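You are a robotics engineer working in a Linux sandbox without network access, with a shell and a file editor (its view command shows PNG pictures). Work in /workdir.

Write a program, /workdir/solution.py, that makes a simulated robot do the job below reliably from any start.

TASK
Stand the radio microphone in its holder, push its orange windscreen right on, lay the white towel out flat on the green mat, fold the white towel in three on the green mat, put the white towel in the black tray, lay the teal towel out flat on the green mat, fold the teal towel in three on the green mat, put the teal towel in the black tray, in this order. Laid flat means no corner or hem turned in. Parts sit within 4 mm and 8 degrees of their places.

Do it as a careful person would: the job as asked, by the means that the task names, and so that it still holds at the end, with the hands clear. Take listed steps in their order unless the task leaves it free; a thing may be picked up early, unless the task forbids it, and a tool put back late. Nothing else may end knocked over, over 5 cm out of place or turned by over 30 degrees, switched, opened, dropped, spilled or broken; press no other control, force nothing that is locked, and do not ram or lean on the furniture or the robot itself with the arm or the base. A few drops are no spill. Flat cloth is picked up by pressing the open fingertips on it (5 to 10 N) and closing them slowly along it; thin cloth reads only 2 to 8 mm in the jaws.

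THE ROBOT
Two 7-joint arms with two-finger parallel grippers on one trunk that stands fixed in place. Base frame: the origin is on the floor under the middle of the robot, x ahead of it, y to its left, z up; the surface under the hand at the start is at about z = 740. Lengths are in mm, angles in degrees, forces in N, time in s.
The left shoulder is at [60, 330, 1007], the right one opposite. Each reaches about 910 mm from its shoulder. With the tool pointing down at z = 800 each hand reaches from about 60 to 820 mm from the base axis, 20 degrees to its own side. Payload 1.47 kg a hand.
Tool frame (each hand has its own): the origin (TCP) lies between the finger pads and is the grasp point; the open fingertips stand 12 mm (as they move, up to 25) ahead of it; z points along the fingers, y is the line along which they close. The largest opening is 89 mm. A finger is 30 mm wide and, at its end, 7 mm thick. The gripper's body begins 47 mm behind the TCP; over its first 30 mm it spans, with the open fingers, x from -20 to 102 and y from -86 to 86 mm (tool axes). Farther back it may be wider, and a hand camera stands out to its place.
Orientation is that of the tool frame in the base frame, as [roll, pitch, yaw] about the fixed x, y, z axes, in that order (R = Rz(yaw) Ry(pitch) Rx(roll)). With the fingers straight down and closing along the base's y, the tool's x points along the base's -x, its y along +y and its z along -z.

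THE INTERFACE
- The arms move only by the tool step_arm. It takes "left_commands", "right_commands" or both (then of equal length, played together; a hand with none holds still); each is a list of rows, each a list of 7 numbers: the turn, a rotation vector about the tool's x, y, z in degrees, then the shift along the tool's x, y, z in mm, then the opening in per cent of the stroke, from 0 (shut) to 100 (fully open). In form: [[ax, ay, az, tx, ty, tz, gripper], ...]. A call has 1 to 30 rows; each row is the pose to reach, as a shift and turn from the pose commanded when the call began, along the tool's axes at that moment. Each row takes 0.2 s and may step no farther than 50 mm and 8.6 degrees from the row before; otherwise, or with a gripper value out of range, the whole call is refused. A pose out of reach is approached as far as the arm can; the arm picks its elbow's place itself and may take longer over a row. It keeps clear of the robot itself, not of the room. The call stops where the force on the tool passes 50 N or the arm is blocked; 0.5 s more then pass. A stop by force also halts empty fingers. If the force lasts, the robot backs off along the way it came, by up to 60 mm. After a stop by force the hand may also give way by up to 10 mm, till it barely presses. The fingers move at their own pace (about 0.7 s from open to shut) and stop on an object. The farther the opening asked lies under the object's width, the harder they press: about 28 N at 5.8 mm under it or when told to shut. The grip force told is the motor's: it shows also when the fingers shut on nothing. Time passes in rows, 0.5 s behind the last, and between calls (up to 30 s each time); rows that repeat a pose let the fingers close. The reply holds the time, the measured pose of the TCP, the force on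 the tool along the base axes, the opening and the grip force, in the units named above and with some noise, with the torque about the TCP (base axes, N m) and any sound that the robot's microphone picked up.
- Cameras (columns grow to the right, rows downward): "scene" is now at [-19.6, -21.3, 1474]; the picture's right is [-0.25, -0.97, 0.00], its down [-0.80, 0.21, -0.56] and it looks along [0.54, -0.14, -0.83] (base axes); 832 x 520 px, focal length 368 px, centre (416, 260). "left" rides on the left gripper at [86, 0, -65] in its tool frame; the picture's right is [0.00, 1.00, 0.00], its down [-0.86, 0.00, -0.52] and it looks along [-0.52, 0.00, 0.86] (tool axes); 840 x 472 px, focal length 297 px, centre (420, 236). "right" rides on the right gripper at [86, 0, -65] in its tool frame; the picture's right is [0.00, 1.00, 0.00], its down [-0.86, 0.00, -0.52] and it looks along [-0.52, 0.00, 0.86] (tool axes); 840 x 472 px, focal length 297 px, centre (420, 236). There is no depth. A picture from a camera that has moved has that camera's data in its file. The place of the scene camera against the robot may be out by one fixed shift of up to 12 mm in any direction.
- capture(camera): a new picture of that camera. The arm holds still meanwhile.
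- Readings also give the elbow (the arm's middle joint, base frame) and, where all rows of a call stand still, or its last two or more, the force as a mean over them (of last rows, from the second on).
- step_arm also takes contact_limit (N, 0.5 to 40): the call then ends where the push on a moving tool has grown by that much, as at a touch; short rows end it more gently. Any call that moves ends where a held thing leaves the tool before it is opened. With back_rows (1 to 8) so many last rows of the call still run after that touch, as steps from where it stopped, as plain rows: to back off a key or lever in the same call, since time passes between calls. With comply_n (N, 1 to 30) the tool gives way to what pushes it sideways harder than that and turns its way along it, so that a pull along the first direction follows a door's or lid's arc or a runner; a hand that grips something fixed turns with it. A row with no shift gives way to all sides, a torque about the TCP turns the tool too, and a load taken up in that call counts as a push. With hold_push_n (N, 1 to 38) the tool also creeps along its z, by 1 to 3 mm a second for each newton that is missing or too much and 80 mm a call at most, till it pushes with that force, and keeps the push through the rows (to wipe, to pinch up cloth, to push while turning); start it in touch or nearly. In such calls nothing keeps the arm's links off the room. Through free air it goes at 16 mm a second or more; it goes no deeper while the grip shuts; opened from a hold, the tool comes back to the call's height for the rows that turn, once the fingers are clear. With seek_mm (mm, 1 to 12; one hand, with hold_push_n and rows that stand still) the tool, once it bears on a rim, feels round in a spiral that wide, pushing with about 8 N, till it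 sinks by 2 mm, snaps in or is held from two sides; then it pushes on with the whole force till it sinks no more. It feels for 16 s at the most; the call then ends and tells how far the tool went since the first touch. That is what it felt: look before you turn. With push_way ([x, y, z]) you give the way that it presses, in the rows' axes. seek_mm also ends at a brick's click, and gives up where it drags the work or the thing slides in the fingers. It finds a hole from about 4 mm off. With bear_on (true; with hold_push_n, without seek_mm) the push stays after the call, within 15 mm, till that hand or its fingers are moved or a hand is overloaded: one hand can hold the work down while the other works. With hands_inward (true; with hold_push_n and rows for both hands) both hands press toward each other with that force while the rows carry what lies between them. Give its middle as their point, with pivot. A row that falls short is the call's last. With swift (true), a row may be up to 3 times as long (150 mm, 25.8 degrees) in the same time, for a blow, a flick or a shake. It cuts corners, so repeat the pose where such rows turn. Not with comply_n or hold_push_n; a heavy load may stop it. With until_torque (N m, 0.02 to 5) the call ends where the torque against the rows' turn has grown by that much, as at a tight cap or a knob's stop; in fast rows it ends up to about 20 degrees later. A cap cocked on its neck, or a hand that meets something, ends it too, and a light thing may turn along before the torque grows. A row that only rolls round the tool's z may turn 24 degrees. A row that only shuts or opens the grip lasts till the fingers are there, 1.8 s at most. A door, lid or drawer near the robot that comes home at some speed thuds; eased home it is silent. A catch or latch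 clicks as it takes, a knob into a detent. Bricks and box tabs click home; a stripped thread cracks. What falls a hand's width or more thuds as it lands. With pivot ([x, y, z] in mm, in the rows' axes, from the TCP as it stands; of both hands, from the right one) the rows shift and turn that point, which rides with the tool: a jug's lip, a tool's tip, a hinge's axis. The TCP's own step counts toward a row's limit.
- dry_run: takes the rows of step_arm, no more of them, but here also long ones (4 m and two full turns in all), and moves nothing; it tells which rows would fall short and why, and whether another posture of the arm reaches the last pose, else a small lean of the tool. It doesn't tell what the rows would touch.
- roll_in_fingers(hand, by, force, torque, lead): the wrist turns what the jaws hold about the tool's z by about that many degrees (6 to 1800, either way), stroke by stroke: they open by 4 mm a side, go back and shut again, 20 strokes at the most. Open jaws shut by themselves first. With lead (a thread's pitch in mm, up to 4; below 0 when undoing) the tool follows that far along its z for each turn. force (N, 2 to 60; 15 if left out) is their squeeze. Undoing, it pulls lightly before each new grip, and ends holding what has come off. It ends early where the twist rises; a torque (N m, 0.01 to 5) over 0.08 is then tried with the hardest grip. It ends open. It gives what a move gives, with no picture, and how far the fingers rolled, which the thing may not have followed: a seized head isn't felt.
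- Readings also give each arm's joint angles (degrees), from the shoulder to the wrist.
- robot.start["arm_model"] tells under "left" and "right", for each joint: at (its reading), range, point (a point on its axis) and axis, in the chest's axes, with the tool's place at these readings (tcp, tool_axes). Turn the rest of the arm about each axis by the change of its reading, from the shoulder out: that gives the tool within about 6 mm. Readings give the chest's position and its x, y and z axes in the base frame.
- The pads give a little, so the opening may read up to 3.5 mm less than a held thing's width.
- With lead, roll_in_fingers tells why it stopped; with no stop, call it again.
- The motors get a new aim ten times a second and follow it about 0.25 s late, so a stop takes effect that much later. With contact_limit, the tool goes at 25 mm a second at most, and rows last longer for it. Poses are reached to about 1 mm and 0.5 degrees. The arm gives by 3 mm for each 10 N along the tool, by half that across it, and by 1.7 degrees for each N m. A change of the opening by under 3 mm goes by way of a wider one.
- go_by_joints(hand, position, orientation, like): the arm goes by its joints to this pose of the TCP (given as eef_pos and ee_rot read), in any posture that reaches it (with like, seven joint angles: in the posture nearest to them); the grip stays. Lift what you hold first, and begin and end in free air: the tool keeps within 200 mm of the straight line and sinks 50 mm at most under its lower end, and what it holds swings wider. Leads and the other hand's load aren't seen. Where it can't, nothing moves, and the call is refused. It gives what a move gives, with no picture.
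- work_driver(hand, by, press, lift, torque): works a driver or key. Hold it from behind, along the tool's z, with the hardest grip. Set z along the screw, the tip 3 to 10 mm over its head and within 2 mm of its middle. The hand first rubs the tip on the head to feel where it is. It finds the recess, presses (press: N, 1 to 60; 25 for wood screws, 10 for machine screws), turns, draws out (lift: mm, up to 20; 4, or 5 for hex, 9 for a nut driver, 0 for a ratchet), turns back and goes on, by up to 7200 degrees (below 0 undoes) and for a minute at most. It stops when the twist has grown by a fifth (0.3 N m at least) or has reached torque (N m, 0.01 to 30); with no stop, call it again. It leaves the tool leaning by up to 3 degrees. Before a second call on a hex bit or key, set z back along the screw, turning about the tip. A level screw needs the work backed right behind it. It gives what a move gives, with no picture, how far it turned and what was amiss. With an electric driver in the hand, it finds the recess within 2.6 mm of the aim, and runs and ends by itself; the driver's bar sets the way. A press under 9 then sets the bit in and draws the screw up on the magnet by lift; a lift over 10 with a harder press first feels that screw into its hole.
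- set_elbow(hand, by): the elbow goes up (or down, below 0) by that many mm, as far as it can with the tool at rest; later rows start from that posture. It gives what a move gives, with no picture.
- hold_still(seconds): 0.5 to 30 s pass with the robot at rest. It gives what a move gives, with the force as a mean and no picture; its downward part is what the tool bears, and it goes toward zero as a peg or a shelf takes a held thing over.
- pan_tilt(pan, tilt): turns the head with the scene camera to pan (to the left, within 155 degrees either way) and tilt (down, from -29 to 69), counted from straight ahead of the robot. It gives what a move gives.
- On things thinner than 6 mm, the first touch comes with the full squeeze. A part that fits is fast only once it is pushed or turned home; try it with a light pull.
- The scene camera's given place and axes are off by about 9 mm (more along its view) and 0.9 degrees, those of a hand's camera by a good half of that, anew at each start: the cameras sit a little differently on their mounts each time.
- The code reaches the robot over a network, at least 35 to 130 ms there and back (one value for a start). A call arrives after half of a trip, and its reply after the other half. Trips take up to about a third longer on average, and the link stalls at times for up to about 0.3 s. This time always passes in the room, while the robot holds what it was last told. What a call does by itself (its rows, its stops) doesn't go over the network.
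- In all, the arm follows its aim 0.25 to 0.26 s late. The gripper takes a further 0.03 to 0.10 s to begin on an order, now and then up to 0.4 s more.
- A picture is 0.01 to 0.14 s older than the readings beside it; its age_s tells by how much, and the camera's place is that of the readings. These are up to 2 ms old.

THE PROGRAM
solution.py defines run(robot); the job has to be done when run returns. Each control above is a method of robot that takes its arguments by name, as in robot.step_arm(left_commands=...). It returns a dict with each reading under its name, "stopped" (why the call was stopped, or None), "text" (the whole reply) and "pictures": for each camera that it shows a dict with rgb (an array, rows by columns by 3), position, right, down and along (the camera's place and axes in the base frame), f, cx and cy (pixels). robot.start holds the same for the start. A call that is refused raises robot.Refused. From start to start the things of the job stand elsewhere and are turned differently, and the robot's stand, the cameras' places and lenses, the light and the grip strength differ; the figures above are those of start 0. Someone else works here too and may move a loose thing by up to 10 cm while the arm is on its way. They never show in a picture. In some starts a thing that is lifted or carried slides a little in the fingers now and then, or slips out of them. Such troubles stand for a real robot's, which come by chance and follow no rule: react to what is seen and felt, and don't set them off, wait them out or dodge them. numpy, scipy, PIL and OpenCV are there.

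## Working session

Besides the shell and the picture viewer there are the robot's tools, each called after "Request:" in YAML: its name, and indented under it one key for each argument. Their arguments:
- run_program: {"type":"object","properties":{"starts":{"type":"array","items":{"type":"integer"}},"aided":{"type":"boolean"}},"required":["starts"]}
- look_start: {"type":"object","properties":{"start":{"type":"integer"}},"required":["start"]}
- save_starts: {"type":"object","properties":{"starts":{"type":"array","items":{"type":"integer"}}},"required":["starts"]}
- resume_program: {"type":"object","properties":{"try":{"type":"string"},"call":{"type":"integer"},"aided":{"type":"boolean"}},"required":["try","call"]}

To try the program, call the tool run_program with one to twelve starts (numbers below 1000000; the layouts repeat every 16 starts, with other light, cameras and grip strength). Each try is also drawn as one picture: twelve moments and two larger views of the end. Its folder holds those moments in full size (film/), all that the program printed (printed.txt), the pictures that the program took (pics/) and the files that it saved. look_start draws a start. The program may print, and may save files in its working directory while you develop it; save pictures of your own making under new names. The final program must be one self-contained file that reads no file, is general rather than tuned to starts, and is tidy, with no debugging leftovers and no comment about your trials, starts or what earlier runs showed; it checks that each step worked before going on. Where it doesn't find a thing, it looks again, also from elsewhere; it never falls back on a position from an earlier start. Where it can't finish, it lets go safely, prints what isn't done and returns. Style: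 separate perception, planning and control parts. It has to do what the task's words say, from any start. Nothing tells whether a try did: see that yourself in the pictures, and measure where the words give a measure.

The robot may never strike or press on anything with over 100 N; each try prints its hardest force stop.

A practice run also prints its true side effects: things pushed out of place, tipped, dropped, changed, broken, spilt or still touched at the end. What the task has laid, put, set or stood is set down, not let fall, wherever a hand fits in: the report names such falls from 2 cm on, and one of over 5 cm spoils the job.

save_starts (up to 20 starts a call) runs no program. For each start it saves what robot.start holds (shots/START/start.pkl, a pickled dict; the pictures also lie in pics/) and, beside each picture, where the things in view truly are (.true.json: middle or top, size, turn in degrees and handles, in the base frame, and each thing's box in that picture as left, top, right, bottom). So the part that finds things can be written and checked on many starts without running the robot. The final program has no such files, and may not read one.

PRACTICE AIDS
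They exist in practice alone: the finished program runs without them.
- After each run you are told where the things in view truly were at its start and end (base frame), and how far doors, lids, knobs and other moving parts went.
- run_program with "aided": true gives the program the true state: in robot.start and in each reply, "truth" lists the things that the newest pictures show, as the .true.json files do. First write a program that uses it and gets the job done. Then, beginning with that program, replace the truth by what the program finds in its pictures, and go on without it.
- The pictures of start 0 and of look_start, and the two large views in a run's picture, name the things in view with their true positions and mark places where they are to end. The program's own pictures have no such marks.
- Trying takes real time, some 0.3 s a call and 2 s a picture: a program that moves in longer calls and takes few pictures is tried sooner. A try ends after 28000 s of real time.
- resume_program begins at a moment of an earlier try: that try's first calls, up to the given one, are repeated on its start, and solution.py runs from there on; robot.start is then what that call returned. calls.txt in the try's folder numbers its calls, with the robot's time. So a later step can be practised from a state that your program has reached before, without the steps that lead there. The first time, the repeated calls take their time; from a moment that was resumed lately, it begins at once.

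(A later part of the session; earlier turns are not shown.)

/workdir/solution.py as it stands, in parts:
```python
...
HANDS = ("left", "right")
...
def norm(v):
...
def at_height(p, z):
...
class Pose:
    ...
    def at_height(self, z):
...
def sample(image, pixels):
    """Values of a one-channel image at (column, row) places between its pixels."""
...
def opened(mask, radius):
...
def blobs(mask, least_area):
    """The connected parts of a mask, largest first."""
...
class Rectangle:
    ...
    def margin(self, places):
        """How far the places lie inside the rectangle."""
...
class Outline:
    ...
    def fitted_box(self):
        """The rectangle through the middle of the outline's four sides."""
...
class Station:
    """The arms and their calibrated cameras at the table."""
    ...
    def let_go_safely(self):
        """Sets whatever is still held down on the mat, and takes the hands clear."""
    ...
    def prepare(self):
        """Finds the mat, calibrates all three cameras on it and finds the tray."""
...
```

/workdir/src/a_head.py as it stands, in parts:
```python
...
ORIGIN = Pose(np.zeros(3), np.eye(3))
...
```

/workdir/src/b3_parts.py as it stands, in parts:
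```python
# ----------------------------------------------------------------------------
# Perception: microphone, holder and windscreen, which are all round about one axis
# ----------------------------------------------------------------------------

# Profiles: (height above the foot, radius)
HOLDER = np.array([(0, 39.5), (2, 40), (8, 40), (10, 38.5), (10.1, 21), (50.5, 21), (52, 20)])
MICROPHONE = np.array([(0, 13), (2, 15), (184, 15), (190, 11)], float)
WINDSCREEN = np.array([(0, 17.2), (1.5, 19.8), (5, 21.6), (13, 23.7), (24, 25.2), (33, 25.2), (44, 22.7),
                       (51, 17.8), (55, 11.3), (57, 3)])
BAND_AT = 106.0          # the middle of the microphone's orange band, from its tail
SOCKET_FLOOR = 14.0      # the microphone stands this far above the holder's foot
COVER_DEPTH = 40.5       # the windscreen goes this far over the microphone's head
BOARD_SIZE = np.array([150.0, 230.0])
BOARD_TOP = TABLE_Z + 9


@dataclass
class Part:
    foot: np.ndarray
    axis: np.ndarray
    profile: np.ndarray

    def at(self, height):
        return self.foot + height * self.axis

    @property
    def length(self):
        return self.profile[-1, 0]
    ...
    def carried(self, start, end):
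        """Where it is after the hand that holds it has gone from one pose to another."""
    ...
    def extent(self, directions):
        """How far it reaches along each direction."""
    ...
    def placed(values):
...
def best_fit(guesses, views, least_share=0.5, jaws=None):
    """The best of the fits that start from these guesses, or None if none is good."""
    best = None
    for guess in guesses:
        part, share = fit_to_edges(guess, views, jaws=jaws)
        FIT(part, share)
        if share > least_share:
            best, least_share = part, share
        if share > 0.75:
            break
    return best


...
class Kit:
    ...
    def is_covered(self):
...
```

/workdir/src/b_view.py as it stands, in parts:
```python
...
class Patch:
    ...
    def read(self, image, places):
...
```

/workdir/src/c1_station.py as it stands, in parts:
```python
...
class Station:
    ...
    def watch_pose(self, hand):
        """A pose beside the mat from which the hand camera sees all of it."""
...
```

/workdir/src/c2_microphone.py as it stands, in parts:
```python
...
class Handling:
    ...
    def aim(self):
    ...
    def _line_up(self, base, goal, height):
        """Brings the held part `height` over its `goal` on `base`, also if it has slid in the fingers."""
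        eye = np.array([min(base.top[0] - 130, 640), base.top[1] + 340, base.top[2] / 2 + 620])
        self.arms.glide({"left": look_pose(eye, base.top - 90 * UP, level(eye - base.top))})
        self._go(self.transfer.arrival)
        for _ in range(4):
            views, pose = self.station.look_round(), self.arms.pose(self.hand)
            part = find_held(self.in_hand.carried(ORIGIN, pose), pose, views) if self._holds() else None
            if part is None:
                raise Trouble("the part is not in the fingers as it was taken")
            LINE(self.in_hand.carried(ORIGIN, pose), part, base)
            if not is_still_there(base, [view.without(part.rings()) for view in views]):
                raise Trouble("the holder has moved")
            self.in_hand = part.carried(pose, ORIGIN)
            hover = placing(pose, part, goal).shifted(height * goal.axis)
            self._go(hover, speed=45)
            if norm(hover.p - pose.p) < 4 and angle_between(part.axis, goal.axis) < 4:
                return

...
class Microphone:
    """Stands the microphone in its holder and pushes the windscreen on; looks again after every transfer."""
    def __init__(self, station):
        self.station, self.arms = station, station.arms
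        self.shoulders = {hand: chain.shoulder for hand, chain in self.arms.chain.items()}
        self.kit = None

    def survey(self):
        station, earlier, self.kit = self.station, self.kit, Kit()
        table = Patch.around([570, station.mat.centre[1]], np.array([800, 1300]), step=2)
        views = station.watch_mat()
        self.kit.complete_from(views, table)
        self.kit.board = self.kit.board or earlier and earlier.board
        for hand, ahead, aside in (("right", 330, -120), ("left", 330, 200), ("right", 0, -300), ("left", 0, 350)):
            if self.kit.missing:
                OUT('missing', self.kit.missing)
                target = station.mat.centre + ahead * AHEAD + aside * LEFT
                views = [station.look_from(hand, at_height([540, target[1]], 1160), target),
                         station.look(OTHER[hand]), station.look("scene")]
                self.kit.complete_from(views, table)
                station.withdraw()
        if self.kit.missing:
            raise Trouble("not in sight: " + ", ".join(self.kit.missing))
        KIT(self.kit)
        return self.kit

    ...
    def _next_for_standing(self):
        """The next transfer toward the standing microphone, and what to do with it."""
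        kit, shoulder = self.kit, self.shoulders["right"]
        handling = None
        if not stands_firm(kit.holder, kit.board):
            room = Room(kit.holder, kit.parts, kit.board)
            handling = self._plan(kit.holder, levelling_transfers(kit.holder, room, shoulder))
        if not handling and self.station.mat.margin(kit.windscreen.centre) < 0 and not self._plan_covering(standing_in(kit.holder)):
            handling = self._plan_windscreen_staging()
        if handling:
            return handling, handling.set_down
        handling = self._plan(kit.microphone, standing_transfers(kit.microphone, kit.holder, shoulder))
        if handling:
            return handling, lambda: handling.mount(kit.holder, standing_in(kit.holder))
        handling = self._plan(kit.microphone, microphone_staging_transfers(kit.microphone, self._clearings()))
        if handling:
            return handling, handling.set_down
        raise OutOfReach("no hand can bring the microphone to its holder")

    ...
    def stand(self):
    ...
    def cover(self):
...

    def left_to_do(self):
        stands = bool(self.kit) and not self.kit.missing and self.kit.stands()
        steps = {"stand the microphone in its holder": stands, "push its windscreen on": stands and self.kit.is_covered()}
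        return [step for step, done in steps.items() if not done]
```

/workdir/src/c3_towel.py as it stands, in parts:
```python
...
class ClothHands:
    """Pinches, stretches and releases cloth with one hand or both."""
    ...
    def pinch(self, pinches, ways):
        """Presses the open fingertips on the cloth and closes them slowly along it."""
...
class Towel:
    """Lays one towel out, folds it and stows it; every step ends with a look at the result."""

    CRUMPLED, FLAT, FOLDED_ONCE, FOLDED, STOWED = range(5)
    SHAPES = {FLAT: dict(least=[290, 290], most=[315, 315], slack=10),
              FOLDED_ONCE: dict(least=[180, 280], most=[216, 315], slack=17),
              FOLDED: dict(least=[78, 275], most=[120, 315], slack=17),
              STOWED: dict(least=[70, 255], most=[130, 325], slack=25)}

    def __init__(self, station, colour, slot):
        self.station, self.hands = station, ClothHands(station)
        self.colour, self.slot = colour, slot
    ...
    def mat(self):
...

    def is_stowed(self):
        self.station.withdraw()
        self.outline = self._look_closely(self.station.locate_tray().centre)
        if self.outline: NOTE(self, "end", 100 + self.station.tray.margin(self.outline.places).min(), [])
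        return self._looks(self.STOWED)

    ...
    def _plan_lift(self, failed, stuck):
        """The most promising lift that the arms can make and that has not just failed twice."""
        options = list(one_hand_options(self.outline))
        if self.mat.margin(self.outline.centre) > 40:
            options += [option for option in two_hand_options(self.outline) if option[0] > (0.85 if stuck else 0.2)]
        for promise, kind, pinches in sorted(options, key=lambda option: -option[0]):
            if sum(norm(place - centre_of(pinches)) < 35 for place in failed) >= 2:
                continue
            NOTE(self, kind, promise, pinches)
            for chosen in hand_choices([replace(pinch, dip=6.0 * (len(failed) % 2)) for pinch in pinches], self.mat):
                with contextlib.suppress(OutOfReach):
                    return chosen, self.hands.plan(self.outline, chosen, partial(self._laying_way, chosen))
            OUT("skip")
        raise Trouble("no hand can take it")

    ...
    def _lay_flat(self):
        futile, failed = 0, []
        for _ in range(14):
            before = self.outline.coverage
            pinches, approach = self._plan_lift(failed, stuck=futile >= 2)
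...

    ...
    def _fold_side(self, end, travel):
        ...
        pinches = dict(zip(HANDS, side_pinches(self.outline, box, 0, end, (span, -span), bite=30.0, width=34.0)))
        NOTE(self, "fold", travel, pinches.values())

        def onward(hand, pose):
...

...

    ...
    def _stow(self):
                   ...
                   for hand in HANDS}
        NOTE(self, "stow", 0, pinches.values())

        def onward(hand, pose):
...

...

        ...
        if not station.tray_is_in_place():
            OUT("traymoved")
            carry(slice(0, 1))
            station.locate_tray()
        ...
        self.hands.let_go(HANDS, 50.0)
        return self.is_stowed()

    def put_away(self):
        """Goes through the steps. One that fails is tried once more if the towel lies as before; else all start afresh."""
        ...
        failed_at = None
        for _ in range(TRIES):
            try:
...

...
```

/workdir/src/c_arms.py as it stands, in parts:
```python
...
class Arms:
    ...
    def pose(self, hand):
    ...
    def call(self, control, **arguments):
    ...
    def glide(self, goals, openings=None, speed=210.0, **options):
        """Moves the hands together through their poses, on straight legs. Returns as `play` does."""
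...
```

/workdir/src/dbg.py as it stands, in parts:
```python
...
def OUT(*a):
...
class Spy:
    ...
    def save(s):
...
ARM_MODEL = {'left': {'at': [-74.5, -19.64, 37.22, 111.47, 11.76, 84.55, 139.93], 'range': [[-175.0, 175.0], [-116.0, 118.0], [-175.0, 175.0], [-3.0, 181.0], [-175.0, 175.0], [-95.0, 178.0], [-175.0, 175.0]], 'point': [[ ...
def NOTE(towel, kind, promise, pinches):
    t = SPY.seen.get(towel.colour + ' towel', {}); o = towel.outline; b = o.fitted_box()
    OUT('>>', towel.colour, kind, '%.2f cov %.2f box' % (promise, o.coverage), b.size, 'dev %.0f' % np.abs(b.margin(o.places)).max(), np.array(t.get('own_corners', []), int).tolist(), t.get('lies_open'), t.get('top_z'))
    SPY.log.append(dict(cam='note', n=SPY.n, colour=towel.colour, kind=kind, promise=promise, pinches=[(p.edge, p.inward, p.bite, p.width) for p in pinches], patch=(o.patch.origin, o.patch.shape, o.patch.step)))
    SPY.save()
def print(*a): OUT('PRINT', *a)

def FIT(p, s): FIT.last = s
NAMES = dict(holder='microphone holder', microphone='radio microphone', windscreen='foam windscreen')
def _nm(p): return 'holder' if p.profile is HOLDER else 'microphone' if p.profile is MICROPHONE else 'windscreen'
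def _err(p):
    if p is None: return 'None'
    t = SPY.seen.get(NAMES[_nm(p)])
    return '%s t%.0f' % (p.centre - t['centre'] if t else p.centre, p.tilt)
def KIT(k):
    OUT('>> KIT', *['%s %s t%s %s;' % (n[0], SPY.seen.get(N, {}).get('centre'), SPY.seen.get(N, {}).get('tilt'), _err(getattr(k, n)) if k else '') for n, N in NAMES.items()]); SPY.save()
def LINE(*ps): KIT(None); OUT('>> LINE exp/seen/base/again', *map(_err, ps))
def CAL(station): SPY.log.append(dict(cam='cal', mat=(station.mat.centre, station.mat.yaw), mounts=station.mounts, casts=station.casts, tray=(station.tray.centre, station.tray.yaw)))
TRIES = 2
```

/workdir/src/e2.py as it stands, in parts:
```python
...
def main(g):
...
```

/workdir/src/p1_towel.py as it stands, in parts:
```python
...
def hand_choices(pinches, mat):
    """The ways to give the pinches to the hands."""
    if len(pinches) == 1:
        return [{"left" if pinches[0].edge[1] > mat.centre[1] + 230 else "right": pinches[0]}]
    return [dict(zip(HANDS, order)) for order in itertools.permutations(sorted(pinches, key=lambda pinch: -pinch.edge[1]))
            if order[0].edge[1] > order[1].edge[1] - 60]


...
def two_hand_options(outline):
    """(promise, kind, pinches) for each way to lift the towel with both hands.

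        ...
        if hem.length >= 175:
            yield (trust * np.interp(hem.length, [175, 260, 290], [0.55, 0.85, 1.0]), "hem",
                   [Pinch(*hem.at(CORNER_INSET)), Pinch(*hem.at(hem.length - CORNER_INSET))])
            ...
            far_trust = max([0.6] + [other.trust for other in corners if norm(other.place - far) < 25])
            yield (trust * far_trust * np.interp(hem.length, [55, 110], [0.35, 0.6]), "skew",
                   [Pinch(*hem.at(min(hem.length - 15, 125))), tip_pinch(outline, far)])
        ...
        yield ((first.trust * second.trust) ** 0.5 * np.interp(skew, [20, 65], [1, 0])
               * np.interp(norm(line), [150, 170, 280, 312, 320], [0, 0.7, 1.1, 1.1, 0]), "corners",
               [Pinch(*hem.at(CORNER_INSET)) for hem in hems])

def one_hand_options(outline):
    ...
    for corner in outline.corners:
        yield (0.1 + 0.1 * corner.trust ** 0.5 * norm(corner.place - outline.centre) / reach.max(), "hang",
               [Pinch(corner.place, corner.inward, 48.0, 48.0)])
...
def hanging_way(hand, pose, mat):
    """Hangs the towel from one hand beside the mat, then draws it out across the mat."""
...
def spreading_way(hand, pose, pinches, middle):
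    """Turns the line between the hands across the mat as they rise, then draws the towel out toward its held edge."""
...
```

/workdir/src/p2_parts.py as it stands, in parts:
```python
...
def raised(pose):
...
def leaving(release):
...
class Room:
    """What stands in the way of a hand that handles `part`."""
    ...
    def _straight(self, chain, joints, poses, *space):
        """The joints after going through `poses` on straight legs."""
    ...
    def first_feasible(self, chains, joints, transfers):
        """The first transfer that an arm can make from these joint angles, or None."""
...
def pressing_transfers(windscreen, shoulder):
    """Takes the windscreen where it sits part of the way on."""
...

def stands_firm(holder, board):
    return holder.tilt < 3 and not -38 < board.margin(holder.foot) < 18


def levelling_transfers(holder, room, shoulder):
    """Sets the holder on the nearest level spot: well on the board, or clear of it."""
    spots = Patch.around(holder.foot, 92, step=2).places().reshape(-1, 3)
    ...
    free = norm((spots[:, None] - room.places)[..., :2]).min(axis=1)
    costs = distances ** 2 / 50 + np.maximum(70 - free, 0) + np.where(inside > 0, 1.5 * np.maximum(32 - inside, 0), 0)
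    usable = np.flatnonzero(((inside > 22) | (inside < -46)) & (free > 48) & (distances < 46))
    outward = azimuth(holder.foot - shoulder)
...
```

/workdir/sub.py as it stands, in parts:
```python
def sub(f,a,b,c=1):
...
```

View /workdir/tmp/a.png

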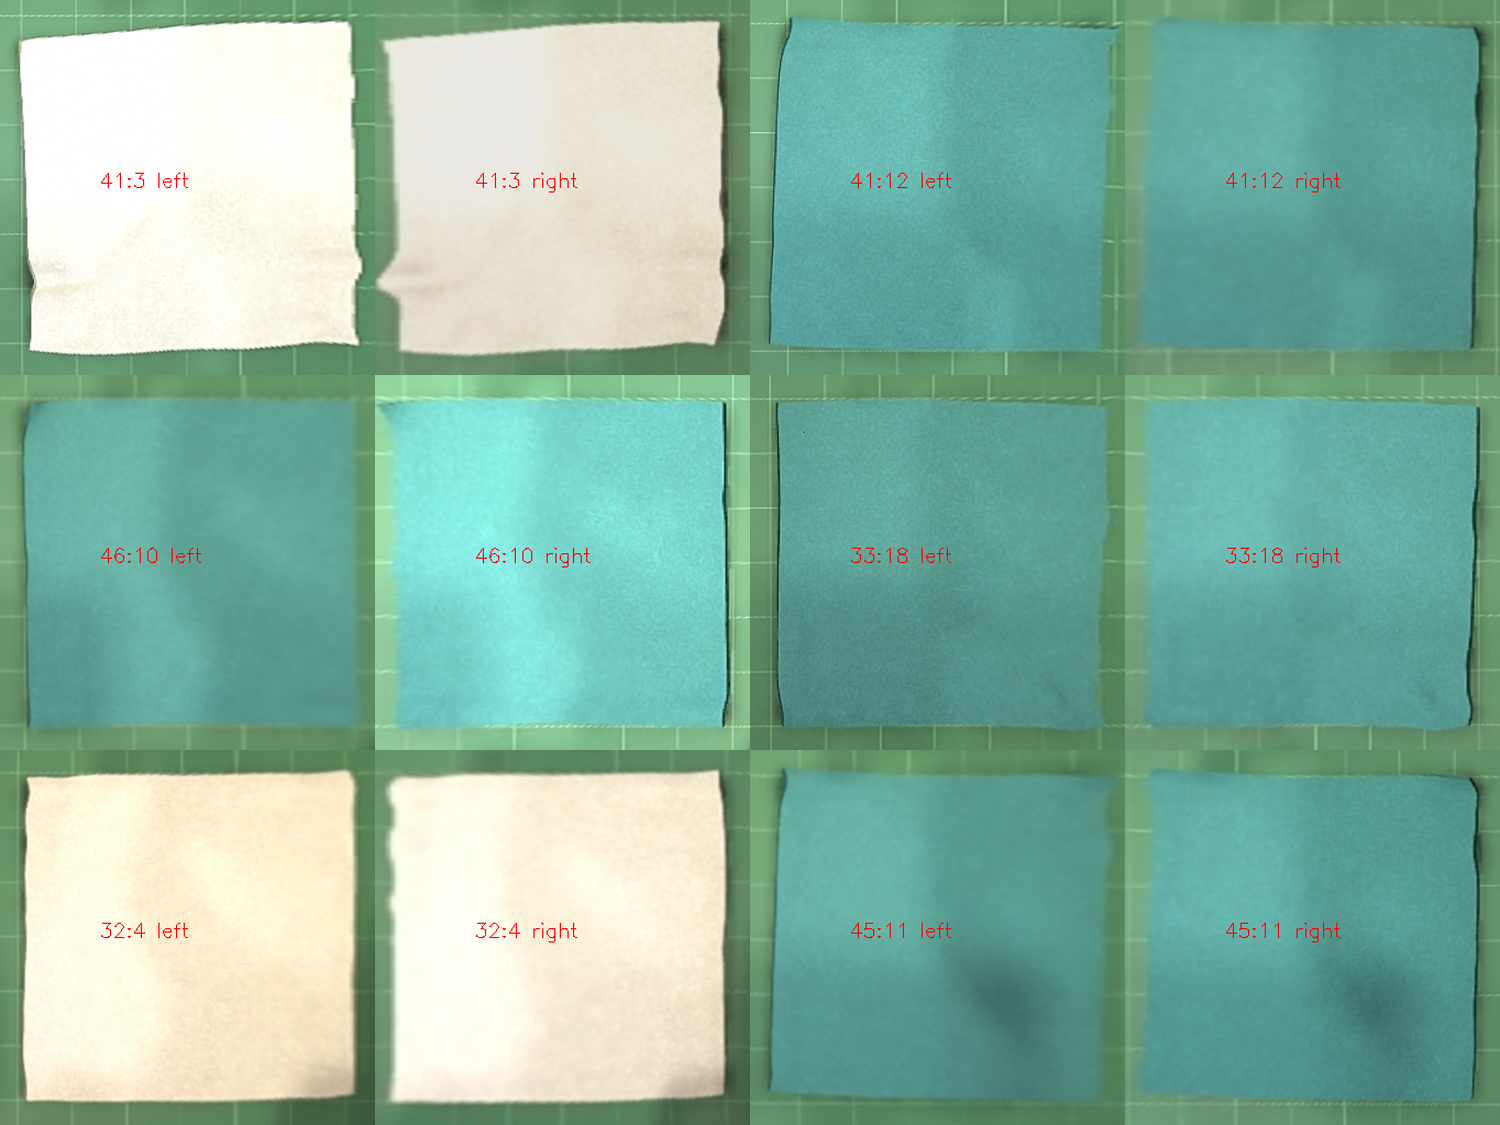

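```bash
cd /workdir; cp -r src tmp/src_014; python3 - <<'EOF'
from sub import sub
sub('b3_parts.py','        FIT(part, share)\n','')
sub('c2_microphone.py','            LINE(self.in_hand.carried(ORIGIN, pose), part, base)\n','')
sub('c2_microphone.py',"                OUT('missing', self.kit.missing)\n",'')
sub('c2_microphone.py','        KIT(self.kit)\n','')
sub('c3_towel.py','        if self.outline: NOTE(self, "end", 100 + self.station.tray.margin(self.outline.places).min(), [])\n','')
sub('c3_towel.py','            NOTE(self, kind, promise, pinches)\n','')
sub('c3_towel.py','            OUT("skip")\n','')
sub('c3_towel.py','        NOTE(self, "fold", travel, pinches.values())\n','')
sub('c3_towel.py','        NOTE(self, "stow", 0, pinches.values())\n','')
sub('c3_towel.py','            OUT("traymoved")\n','')
sub('c3_towel.py','for promise, kind, pinches in sorted(','for _, pinches in sorted(')
sub('c3_towel.py','range(TRIES)','range(self.TRIES)')
sub('c3_towel.py','range(14)','range(self.LIFTS)')
sub('c3_towel.py','''    CRUMPLED, FLAT,''','''    TRIES, LIFTS = 7, 14
    CRUMPLED, FLAT,''')
sub('p1_towel.py','(promise, kind, pinches)','(promise, pinches)',2)
sub('p1_towel.py',', "hem",',','); sub('p1_towel.py',', "skew",',','); sub('p1_towel.py',', "corners",',','); sub('p1_towel.py',', "hang",',',',2)
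# holder clear of the mat
sub('p2_parts.py','''def stands_firm(holder, board):
    return holder.tilt < 3 and not -38 < board.margin(holder.foot) < 18


def levelling_transfers(holder, room, shoulder):
    """Sets the holder on the nearest level spot: well on the board, or clear of it."""''','''def stands_well(holder, board, mat):
    """Whether the holder stands level, not across the board's edge, and out of the towels' way."""
    return holder.tilt < 3 and not -38 < board.margin(holder.foot) < 18 and mat.margin(holder.foot) < -15


def levelling_transfers(holder, room, mat, shoulder):
    """Sets the holder on the nearest level spot away from the mat: well on the board, or clear of it."""''')
sub('p2_parts.py','''    costs = distances ** 2 / 50 + np.maximum(70 - free, 0) + np.where(inside > 0, 1.5 * np.maximum(32 - inside, 0), 0)
''','''    costs = (distances ** 2 / 50 + np.maximum(70 - free, 0) + 2 * np.maximum(mat.margin(spots) + 45, 0)
             + np.where(inside > 0, 1.5 * np.maximum(32 - inside, 0), 0))
''')
sub('c2_microphone.py','''        kit, shoulder = self.kit, self.shoulders["right"]
        handling = None
        if not stands_firm(kit.holder, kit.board):''','''        kit, mat, shoulder = self.kit, self.station.mat, self.shoulders["right"]
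        handling = None
        if self.levellings < 3 and not stands_well(kit.holder, kit.board, mat):
            self.levellings += 1''')
sub('c2_microphone.py','levelling_transfers(kit.holder, room, shoulder)','levelling_transfers(kit.holder, room, mat, shoulder)')
sub('c2_microphone.py','if not handling and self.station.mat.margin(','if not handling and mat.margin(')
sub('c2_microphone.py','        self.kit = None\n','        self.kit, self.levellings = None, 0\n')
open('src/d_job.py','w').write('''# ----------------------------------------------------------------------------
# The job
# ----------------------------------------------------------------------------

def do_job(station, microphone, white, teal):
    station.prepare()
    microphone.stand()
    microphone.cover()
    white.put_away()
    teal.put_away()
    white.make_sure()
    microphone.make_sure()


def run(robot):
    station = Station(robot)
    workers = Microphone(station), Towel(station, "white", slot=58.0), Towel(station, "teal", slot=-50.0)
    try:
        do_job(station, *workers)
    except Exception as error:      # whatever went wrong, the hands still have to let go
        print(f"Stopping: {error}.")
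    if station.mat:
        with contextlib.suppress(Trouble):
            station.let_go_safely()
    undone = [step for worker in workers for step in worker.left_to_do()]
    print("Not done: " + "; ".join(undone) + "." if undone else "The job is done.")
''')
sub('c3_towel.py','''    def left_to_do(self):''','''    def make_sure(self):
        """Looks whether the towel still lies in the tray as it was put; if not, puts it away afresh."""
        if not self._is_stowed():
            self.stage = self.CRUMPLED
            self.put_away()

    def left_to_do(self):''')
sub('c3_towel.py','def is_stowed','def _is_stowed'); sub('c3_towel.py','return self.is_stowed','return self._is_stowed')
sub('c2_microphone.py','''    def left_to_do(self):''','''    def make_sure(self):
        """Looks whether all is still set up; if not, sets it up afresh."""
        self.survey()
        self.cover()

    def left_to_do(self):''')
s=open('src/dbg.py').read()
s=s[:s.index('def NOTE(')]+'''def NOTE(towel, kind, promise, pinches):
    t = SPY.seen.get(towel.colour + ' towel', {}); o = towel.outline; b = o.fitted_box()
    OUT('>>', towel.colour, kind, '%.2f cov %.2f box' % (promise, o.coverage), b.size, 'dev %.0f' % np.abs(b.margin(o.places)).max(), np.array(t.get('own_corners', []), int).tolist(), t.get('lies_open'), t.get('top_z'))
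    SPY.log.append(dict(cam='note', n=SPY.n, colour=towel.colour, kind=kind, promise=promise, pinches=[(p.edge, p.inward, p.bite, p.width) for p in pinches], patch=(o.patch.origin, o.patch.shape, o.patch.step), own_tray=(towel.station.tray.centre, towel.station.tray.yaw)))
    SPY.save()
_print = print
def print(*a): OUT('PRINT', *a)
NAMES = dict(holder='microphone holder', microphone='radio microphone', windscreen='foam windscreen')
def _nm(p): return 'holder' if p.profile is HOLDER else 'microphone' if p.profile is MICROPHONE else 'windscreen'
def _err(p):
    if p is None: return 'None'
    t = SPY.seen.get(NAMES[_nm(p)])
    return '%s t%.0f' % (p.centre - t['centre'] if t else p.centre, p.tilt)
def KIT(k):
    OUT('>> KIT', *['%s %s t%s %s;' % (n[0], SPY.seen.get(N, {}).get('centre'), SPY.seen.get(N, {}).get('tilt'), _err(getattr(k, n)) if k else '') for n, N in NAMES.items()], k and k.board and (k.board.centre, round(k.board.yaw))); SPY.save()
def _after(cls, name, fn):
    old = getattr(cls, name)
    def new(self, *a, **k):
        r = old(self, *a, **k); fn(self, r); return r
    setattr(cls, name, new)
_after(Station, 'prepare', lambda s, r: SPY.log.append(dict(cam='cal', mat=(s.mat.centre, s.mat.yaw), mounts=s.mounts, casts=s.casts, tray=(s.tray.centre, s.tray.yaw))))
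_after(Station, 'tray_is_in_place', lambda s, r: r or OUT('traymoved'))
_after(Kit, 'complete_from', lambda s, r: s.missing and OUT('missing', s.missing))
_after(Microphone, 'survey', lambda s, r: KIT(r))
_after(Towel, '_is_stowed', lambda s, r: s.outline and NOTE(s, 'end', 100 + s.station.tray.margin(s.outline.places).min(), []))
_after(Towel, '_fold_near_third', lambda s, r: r or NOTE(s, 'bad1', 0, []))
_after(Towel, '_fold_far_third', lambda s, r: r or NOTE(s, 'bad2', 0, []))
_find_held = find_held
def find_held(expected, jaws, views):
    r = _find_held(expected, jaws, views); KIT(None); OUT('>> LINE exp/seen', _err(expected), _err(r)); return r
_plan = ClothHands.plan
def _noted_plan(self, outline, pinches, onward):
    f = __import__('sys')._getframe(1); L = f.f_locals; name = f.f_code.co_name; ps = list(pinches.values())
    if name == '_plan_lift': NOTE(L['self'], 'hang' if len(ps) == 1 else 'skew' if ps[0].bite != ps[1].bite else 'two', L['_'], ps)
    else: NOTE(L['self'], 'fold' if 'fold' in name else 'stow', L.get('travel', 0), ps)
    try: return _plan(self, outline, pinches, onward)
    except OutOfReach: OUT('skip'); raise
ClothHands.plan = _noted_plan
Towel.TRIES = 4
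'''
open('src/dbg.py','w').write(s)
EOF
cat > build.sh <<'EOF'
#!/bin/bash
# usage: build.sh main.py [dbg.py]  -> solution.py
cd /workdir/src
python3 - a_head.py b_view.py b[0-9]_*.py p_kin.py p[0-9]_*.py c_arms.py c[0-9]_*.py "$@" <<'PY'
import sys
open('../solution.py','w').write('\n\n\n'.join(open(f).read().strip('\n') for f in sys.argv[1:])+'\n')
PY
python3 -m py_compile ../solution.py
EOF
./build.sh d_job.py; wc solution.py; awk 'length>120{print FILENAME":"FNR": "length}' solution.py; cat src/e9.py src/p_kin.py
```

```text
  2280  11478 107479 solution.py
solution.py:431: 121
solution.py:708: 121
solution.py:760: 121
solution.py:786: 122
solution.py:829: 125
solution.py:1073: 124
solution.py:1097: 122
solution.py:1310: 126
solution.py:1587: 123
solution.py:1661: 121
solution.py:1849: 122
solution.py:1884: 122
solution.py:1922: 124
solution.py:1963: 122
solution.py:2142: 122
solution.py:2224: 123
Microphone.stand=Microphone.cover=Microphone.survey=lambda s:None
# ----------------------------------------------------------------------------
# Planning: what the arms can reach
# ----------------------------------------------------------------------------

class Chain:
    """Kinematics of one arm; predicts how it follows a list of tool poses."""

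    def __init__(self, model, chest_position, chest_axes):
        chest = np.array(chest_axes, float).T
        self.reference = np.array(model["at"], float)
        self.axes = unit(np.array(model["axis"]) @ chest.T)
        self.points = np.array(model["point"]) @ chest.T + chest_position
        self.tool = Pose(chest @ model["tcp"] + chest_position,
                         turn(turn_vector(chest @ np.array(model["tool_axes"]).T)))
        self.low, self.high = (np.array(model["range"], float) + [4, -4]).T
        self.low[3], self.high[3] = 30.0, 179.0      # the elbow is never quite straight
        self.high[5] = 135.0                         # the gripper keeps off the forearm
        self.shoulder = self.points[0]

    def forward(self, joints):
        R, t, points, axes = np.eye(3), np.zeros(3), [], []
        turns = turn(self.axes * (joints - self.reference)[:, None])
        for T, axis, point in zip(turns, self.axes, self.points):
            points.append(R @ point + t)
            axes.append(R @ axis)
            t = t + R @ (point - T @ point)
            R = R @ T
        return Pose(R @ self.tool.p + t, R @ self.tool.R), np.array(points), np.array(axes)

    def solve(self, goal, joints):
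        """The joint angles nearest to `joints` that reach `goal`, or None."""
        for _ in range(25):
            pose, points, axes = self.forward(joints)
            error = np.r_[(goal.p - pose.p) / 300, np.radians(turn_vector(goal.R @ pose.R.T))]
            if norm(error) < 3e-3:
                return joints
            J = np.vstack([np.cross(axes, pose.p - points).T / 300, axes.T])
            step = self._damped_step(J, error)
            stuck = np.where(step > 0, joints >= self.high, joints <= self.low)
            if stuck.any():
                step = self._damped_step(J * ~stuck, error)
            joints = np.clip(joints + step / max(1, np.abs(step).max() / 20), self.low, self.high)
        return None

    @staticmethod
    def _damped_step(J, error):
        return np.degrees(J.T @ np.linalg.solve(J @ J.T + 2e-3 * np.eye(6), error))

    def posture(self, goal):
        """Plain joint angles, with the elbow up and the wrist not flipped, that reach `goal`; or None."""
        found = []
        for pitch in (60, -40):
            seed = np.array([azimuth(goal.backed(250).p - self.shoulder) * self.axes[0, 2], 25, 0, 110, 0, pitch, 0])
            pose, _, axes = self.forward(seed)
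            seed[6] = np.clip(roll_between(pose, goal) * axes[6] @ pose.R[:, 2], -165, 165)
            found.append(self.solve(goal, seed))
        return min((joints for joints in found if joints is not None),
                   key=lambda joints: np.abs(joints[[2, 4]]).sum(), default=None)

    def follow(self, poses, joints):
        for pose in poses:
            joints = self.solve(pose, joints)
            if joints is None:
                break
        return joints

    def route(self, start, goals, joints, empty=False):
        """For each leg its extra roll, and the last joints; or None.

        An empty hand rolls the long way round where that leaves the arm less twisted.
        """
        rolls = []
        for goal in goals:
            whole, ends = turn_vector(start.R.T @ goal.R), {}
            for extra in [0.0] + ([-360.0 * np.sign(whole[2])] if empty and abs(whole[2]) > 30 else []):
                count = int(max(norm(goal.p - start.p) / 60, abs(norm(whole) - abs(extra)) / 12)) + 1
                end = self.follow(between(start, goal, np.arange(1, count + 1) / count, extra), joints)
                if end is not None and abs(end[6]) < max(163, abs(joints[6]) + 1):
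                    ends[extra] = end
                    if self.twist(end) < max(180, self.twist(joints)):
                        break
            if not ends:
                return None
            rolls.append(min(ends, key=lambda extra: self.twist(ends[extra]) + abs(extra) / 10))
            start, joints = goal, ends[rolls[-1]]
        return rolls, joints

    @staticmethod
    def twist(joints):
        return np.abs(joints[::2]).sum()
```

```bash
cd /workdir; awk 'length>120{print FILENAME": "$0}' src/[abp]*_*.py src/c*_*.py
```

```text
src/b2_towel.py:         unlike_ground[before_tray] = view.brightness[before_tray] / np.clip(1.55 * np.percentile(greys, 25), 85, 160) - 1
src/b3_parts.py:     nearest = np.argmin(norm(pixels - (contour + 12 * normals)[:, None]) + 0.2 * norm(pixels - contour[:, None]), axis=1)
src/b3_parts.py:     patches = [patch for patch in blobs(opened((sample(likeness, pixels) > 0) & (aside < 1.6 * radius), size // 20), 200)
src/b3_parts.py:         return np.r_[sharpness * (placed(values).extent(normals) - np.sum(normals * eyes, axis=1)), norm(values[3:]) - 30]
src/b3_parts.py:     aside = max(norm(np.cross(slide, expected.axis)) for slide in (seen.foot - expected.foot, seen.centre - expected.centre))
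src/p1_towel.py:         """Whether the fingers land on the table, off the tray's rim and other cloth, and the hand clears tubs and walls."""
src/p1_towel.py:     return [dict(zip(HANDS, order)) for order in itertools.permutations(sorted(pinches, key=lambda pinch: -pinch.edge[1]))
src/p2_parts.py:                     self._straight(chain, now, [transfer.arrival[-1], transfer.release] + leaving(transfer.release), width, 4)
src/c1_station.py:         ways = {hand: [arms.aim[hand].at_height(max(arms.aim[hand].p[2], 900)), self.watch_pose(hand)] for hand in hands}
src/c2_microphone.py:             self.arms.glide({self.hand: self.aim.at_height(max(self.aim.p[2], self.transfer.arrival[-1].p[2]))}, speed=45)
src/c2_microphone.py:         transfer = Room(part, others or self.kit.parts, self.kit.board).first_feasible(self.arms.chain, joints, transfers)
src/c2_microphone.py:             handling = self._plan(kit.windscreen, pressing_transfers(kit.windscreen, self.shoulders["right"]), [kit.holder])
src/c2_microphone.py:         steps = {"stand the microphone in its holder": stands, "push its windscreen on": stands and self.kit.is_covered()}
src/c3_towel.py:         return hanging_way(hand, pose, self.mat) if len(pinches) == 1 else spreading_way(hand, pose, pinches, self.middle)
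src/c3_towel.py:         """Goes through the steps. One that fails is tried once more if the towel lies as before; else all start afresh."""
src/c_arms.py:             self.call("go_by_joints", hand=hand, position=pose.p.tolist(), orientation=angles.tolist(), like=like.tolist())
```

```bash
cd /workdir; python3 - <<'EOF'
from sub import sub
sub('b2_towel.py','''        unlike_ground[before_tray] = view.brightness[before_tray] / np.clip(1.55 * np.percentile(greys, 25), 85, 160) - 1
''','''        lighter_than_tray = np.clip(1.55 * np.percentile(greys, 25), 85, 160)
        unlike_ground[before_tray] = view.brightness[before_tray] / lighter_than_tray - 1
''')
sub('b3_parts.py','''    nearest = np.argmin(norm(pixels - (contour + 12 * normals)[:, None]) + 0.2 * norm(pixels - contour[:, None]), axis=1)
''','''    outside = contour + 12 * normals
    nearest = np.argmin(norm(pixels - outside[:, None]) + 0.2 * norm(pixels - contour[:, None]), axis=1)
''')
sub('b3_parts.py','''    patches = [patch for patch in blobs(opened((sample(likeness, pixels) > 0) & (aside < 1.6 * radius), size // 20), 200)
               if aside[patch].min() < radius / 2]
''','''    coloured = opened((sample(likeness, pixels) > 0) & (aside < 1.6 * radius), size // 20)
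    patches = [patch for patch in blobs(coloured, 200) if aside[patch].min() < radius / 2]
''')
sub('b3_parts.py','''        return np.r_[sharpness * (placed(values).extent(normals) - np.sum(normals * eyes, axis=1)), norm(values[3:]) - 30]
''','''        beyond = placed(values).extent(normals) - np.sum(normals * eyes, axis=1)
        return np.r_[sharpness * beyond, norm(values[3:]) - 30]
''')
sub('b3_parts.py','''    aside = max(norm(np.cross(slide, expected.axis)) for slide in (seen.foot - expected.foot, seen.centre - expected.centre))
''','''    aside = norm(np.cross([seen.foot - expected.foot, seen.centre - expected.centre], expected.axis)).max()
''')
sub('p1_towel.py','''"""Whether the fingers land on the table, off the tray's rim and other cloth, and the hand clears tubs and walls."""''',
'''"""Whether the fingers land on the table, off the tray's rim and other cloth, clear of tubs and walls."""''')
sub('p1_towel.py','''    return [dict(zip(HANDS, order)) for order in itertools.permutations(sorted(pinches, key=lambda pinch: -pinch.edge[1]))
            if order[0].edge[1] > order[1].edge[1] - 60]
''','''    orders = itertools.permutations(sorted(pinches, key=lambda pinch: -pinch.edge[1]))
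    return [dict(zip(HANDS, order)) for order in orders if order[0].edge[1] > order[1].edge[1] - 60]
''')
sub('p2_parts.py','''                    self._straight(chain, now, [transfer.arrival[-1], transfer.release] + leaving(transfer.release), width, 4)
''','''                    way_out = [transfer.arrival[-1], transfer.release] + leaving(transfer.release)
                    self._straight(chain, now, way_out, width, 4)
''')
sub('c1_station.py','''        ways = {hand: [arms.aim[hand].at_height(max(arms.aim[hand].p[2], 900)), self.watch_pose(hand)] for hand in hands}
''','''        ways = {hand: [raised(arms.aim[hand]), self.watch_pose(hand)] for hand in hands}
''')
sub('c2_microphone.py','''            self.arms.glide({self.hand: self.aim.at_height(max(self.aim.p[2], self.transfer.arrival[-1].p[2]))}, speed=45)
''','''            clear = self.aim.at_height(max(self.aim.p[2], self.transfer.arrival[-1].p[2]))
            self.arms.glide({self.hand: clear}, speed=45)
''')
sub('c2_microphone.py','''        transfer = Room(part, others or self.kit.parts, self.kit.board).first_feasible(self.arms.chain, joints, transfers)
''','''        room = Room(part, others or self.kit.parts, self.kit.board)
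        transfer = room.first_feasible(self.arms.chain, joints, transfers)
''')
sub('c2_microphone.py','''            handling = self._plan(kit.windscreen, pressing_transfers(kit.windscreen, self.shoulders["right"]), [kit.holder])
''','''            transfers = pressing_transfers(kit.windscreen, self.shoulders["right"])
            handling = self._plan(kit.windscreen, transfers, [kit.holder])
''')
sub('c2_microphone.py','''        steps = {"stand the microphone in its holder": stands, "push its windscreen on": stands and self.kit.is_covered()}
''','''        steps = {"stand the microphone in its holder": stands,
                 "push its windscreen on": stands and self.kit.is_covered()}
''')
sub('c3_towel.py','''        return hanging_way(hand, pose, self.mat) if len(pinches) == 1 else spreading_way(hand, pose, pinches, self.middle)
''','''        if len(pinches) == 1:
            return hanging_way(hand, pose, self.mat)
        return spreading_way(hand, pose, pinches, self.middle)
''')
sub('c3_towel.py','''"""Goes through the steps. One that fails is tried once more if the towel lies as before; else all start afresh."""''',
'''"""Goes through the steps. A failed one is repeated once if the towel lies as before; else all start afresh."""''')
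sub('c_arms.py','''            self.call("go_by_joints", hand=hand, position=pose.p.tolist(), orientation=angles.tolist(), like=like.tolist())
''','''            self.call("go_by_joints", hand=hand, position=pose.p.tolist(), orientation=angles.tolist(),
                      like=like.tolist())
''')
EOF
./build.sh d_job.py; awk 'length>120{print FILENAME":"FNR": "length}' solution.py
cat > lint.py <<'EOF'
import ast,re,builtins,symtable
s=open('solution.py').read(); t=ast.parse(s)
for n in ast.walk(t):
    names=[n.name] if isinstance(n,(ast.FunctionDef,ast.ClassDef)) else [n.id] if isinstance(n,ast.Name) and isinstance(n.ctx,ast.Store) else [n.attr] if isinstance(n,ast.Attribute) and isinstance(n.ctx,ast.Store) else [n.asname or n.name] if isinstance(n,ast.alias) else []
    for x in names:
        if len(re.findall(r'\b'+x+r'\b',s))<2 and x not in('run','_'): print('unused',x,n.lineno)
    if isinstance(n,ast.FunctionDef):
        loads={m.id for m in ast.walk(n) if isinstance(m,ast.Name) and isinstance(m.ctx,ast.Load)}
        for x in {m.id for m in ast.walk(n) if isinstance(m,ast.Name) and isinstance(m.ctx,ast.Store)}|{a.arg for a in n.args.args}:
            if x not in loads and x not in('_','self','cls'): print('unused local',n.name,x)
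top=symtable.symtable(s,'s','exec'); G={x.get_name() for x in top.get_symbols() if x.is_assigned() or x.is_imported() or x.is_namespace()}
def go(tb):
    for x in tb.get_symbols():
        if x.is_global() and x.get_name() not in G and not hasattr(builtins,x.get_name()): print('undefined',tb.get_name(),x.get_name())
    for c in tb.get_children(): go(c)
go(top)
EOF
python3 lint.py; cp solution.py tmp/clean_v1.py; ./build.sh d_job.py dbg.py e9.py && timeout 500 python3 fake.py 0 -170 | tail -3; grep -v "^#" tmp/trace.txt | cut -c1-150; ./build.sh d_job.py dbg.py
```

```text
unused local onward hand
undefined top self
>> white hang 0.19 cov 0.17 box [120.3 125. ] dev 17 [] None None
>> white skew 0.36 cov 0.32 box [149.1 348.1] dev 75 [] None None
>> white two 0.97 cov 0.52 box [232.5 215.2] dev 66 [] None None
>> white fold 175.00 cov 0.97 box [295.3 293.2] dev 2 [] None None
>> white fold 189.58 cov 0.64 box [195.6 292.7] dev 2 [] None None
>> white stow 0.00 cov 0.32 box [ 96.3 292.9] dev 2 [] None None
>> white end 106.00 cov 0.33 box [ 99.2 296.8] dev 1 [] None None
>> teal hang 0.19 cov 0.17 box [118.1 123.6] dev 16 [] None None
>> teal skew 0.36 cov 0.32 box [147.3 344.2] dev 73 [] None None
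>> teal two 0.97 cov 0.51 box [230.1 213.4] dev 66 [] None None
>> teal fold 175.00 cov 0.95 box [293.5 291. ] dev 2 [] None None
>> teal fold 187.74 cov 0.63 box [193.7 290.4] dev 2 [] None None
>> teal stow 0.00 cov 0.31 box [ 94.5 290.8] dev 1 [] None None
>> teal end 122.00 cov 0.33 box [ 98.6 296. ] dev 1 [] None None
>> white end 106.00 cov 0.33 box [ 99.2 296.7] dev 1 [] None None
PRINT Not done: stand the microphone in its holder; push its windscreen on.
```

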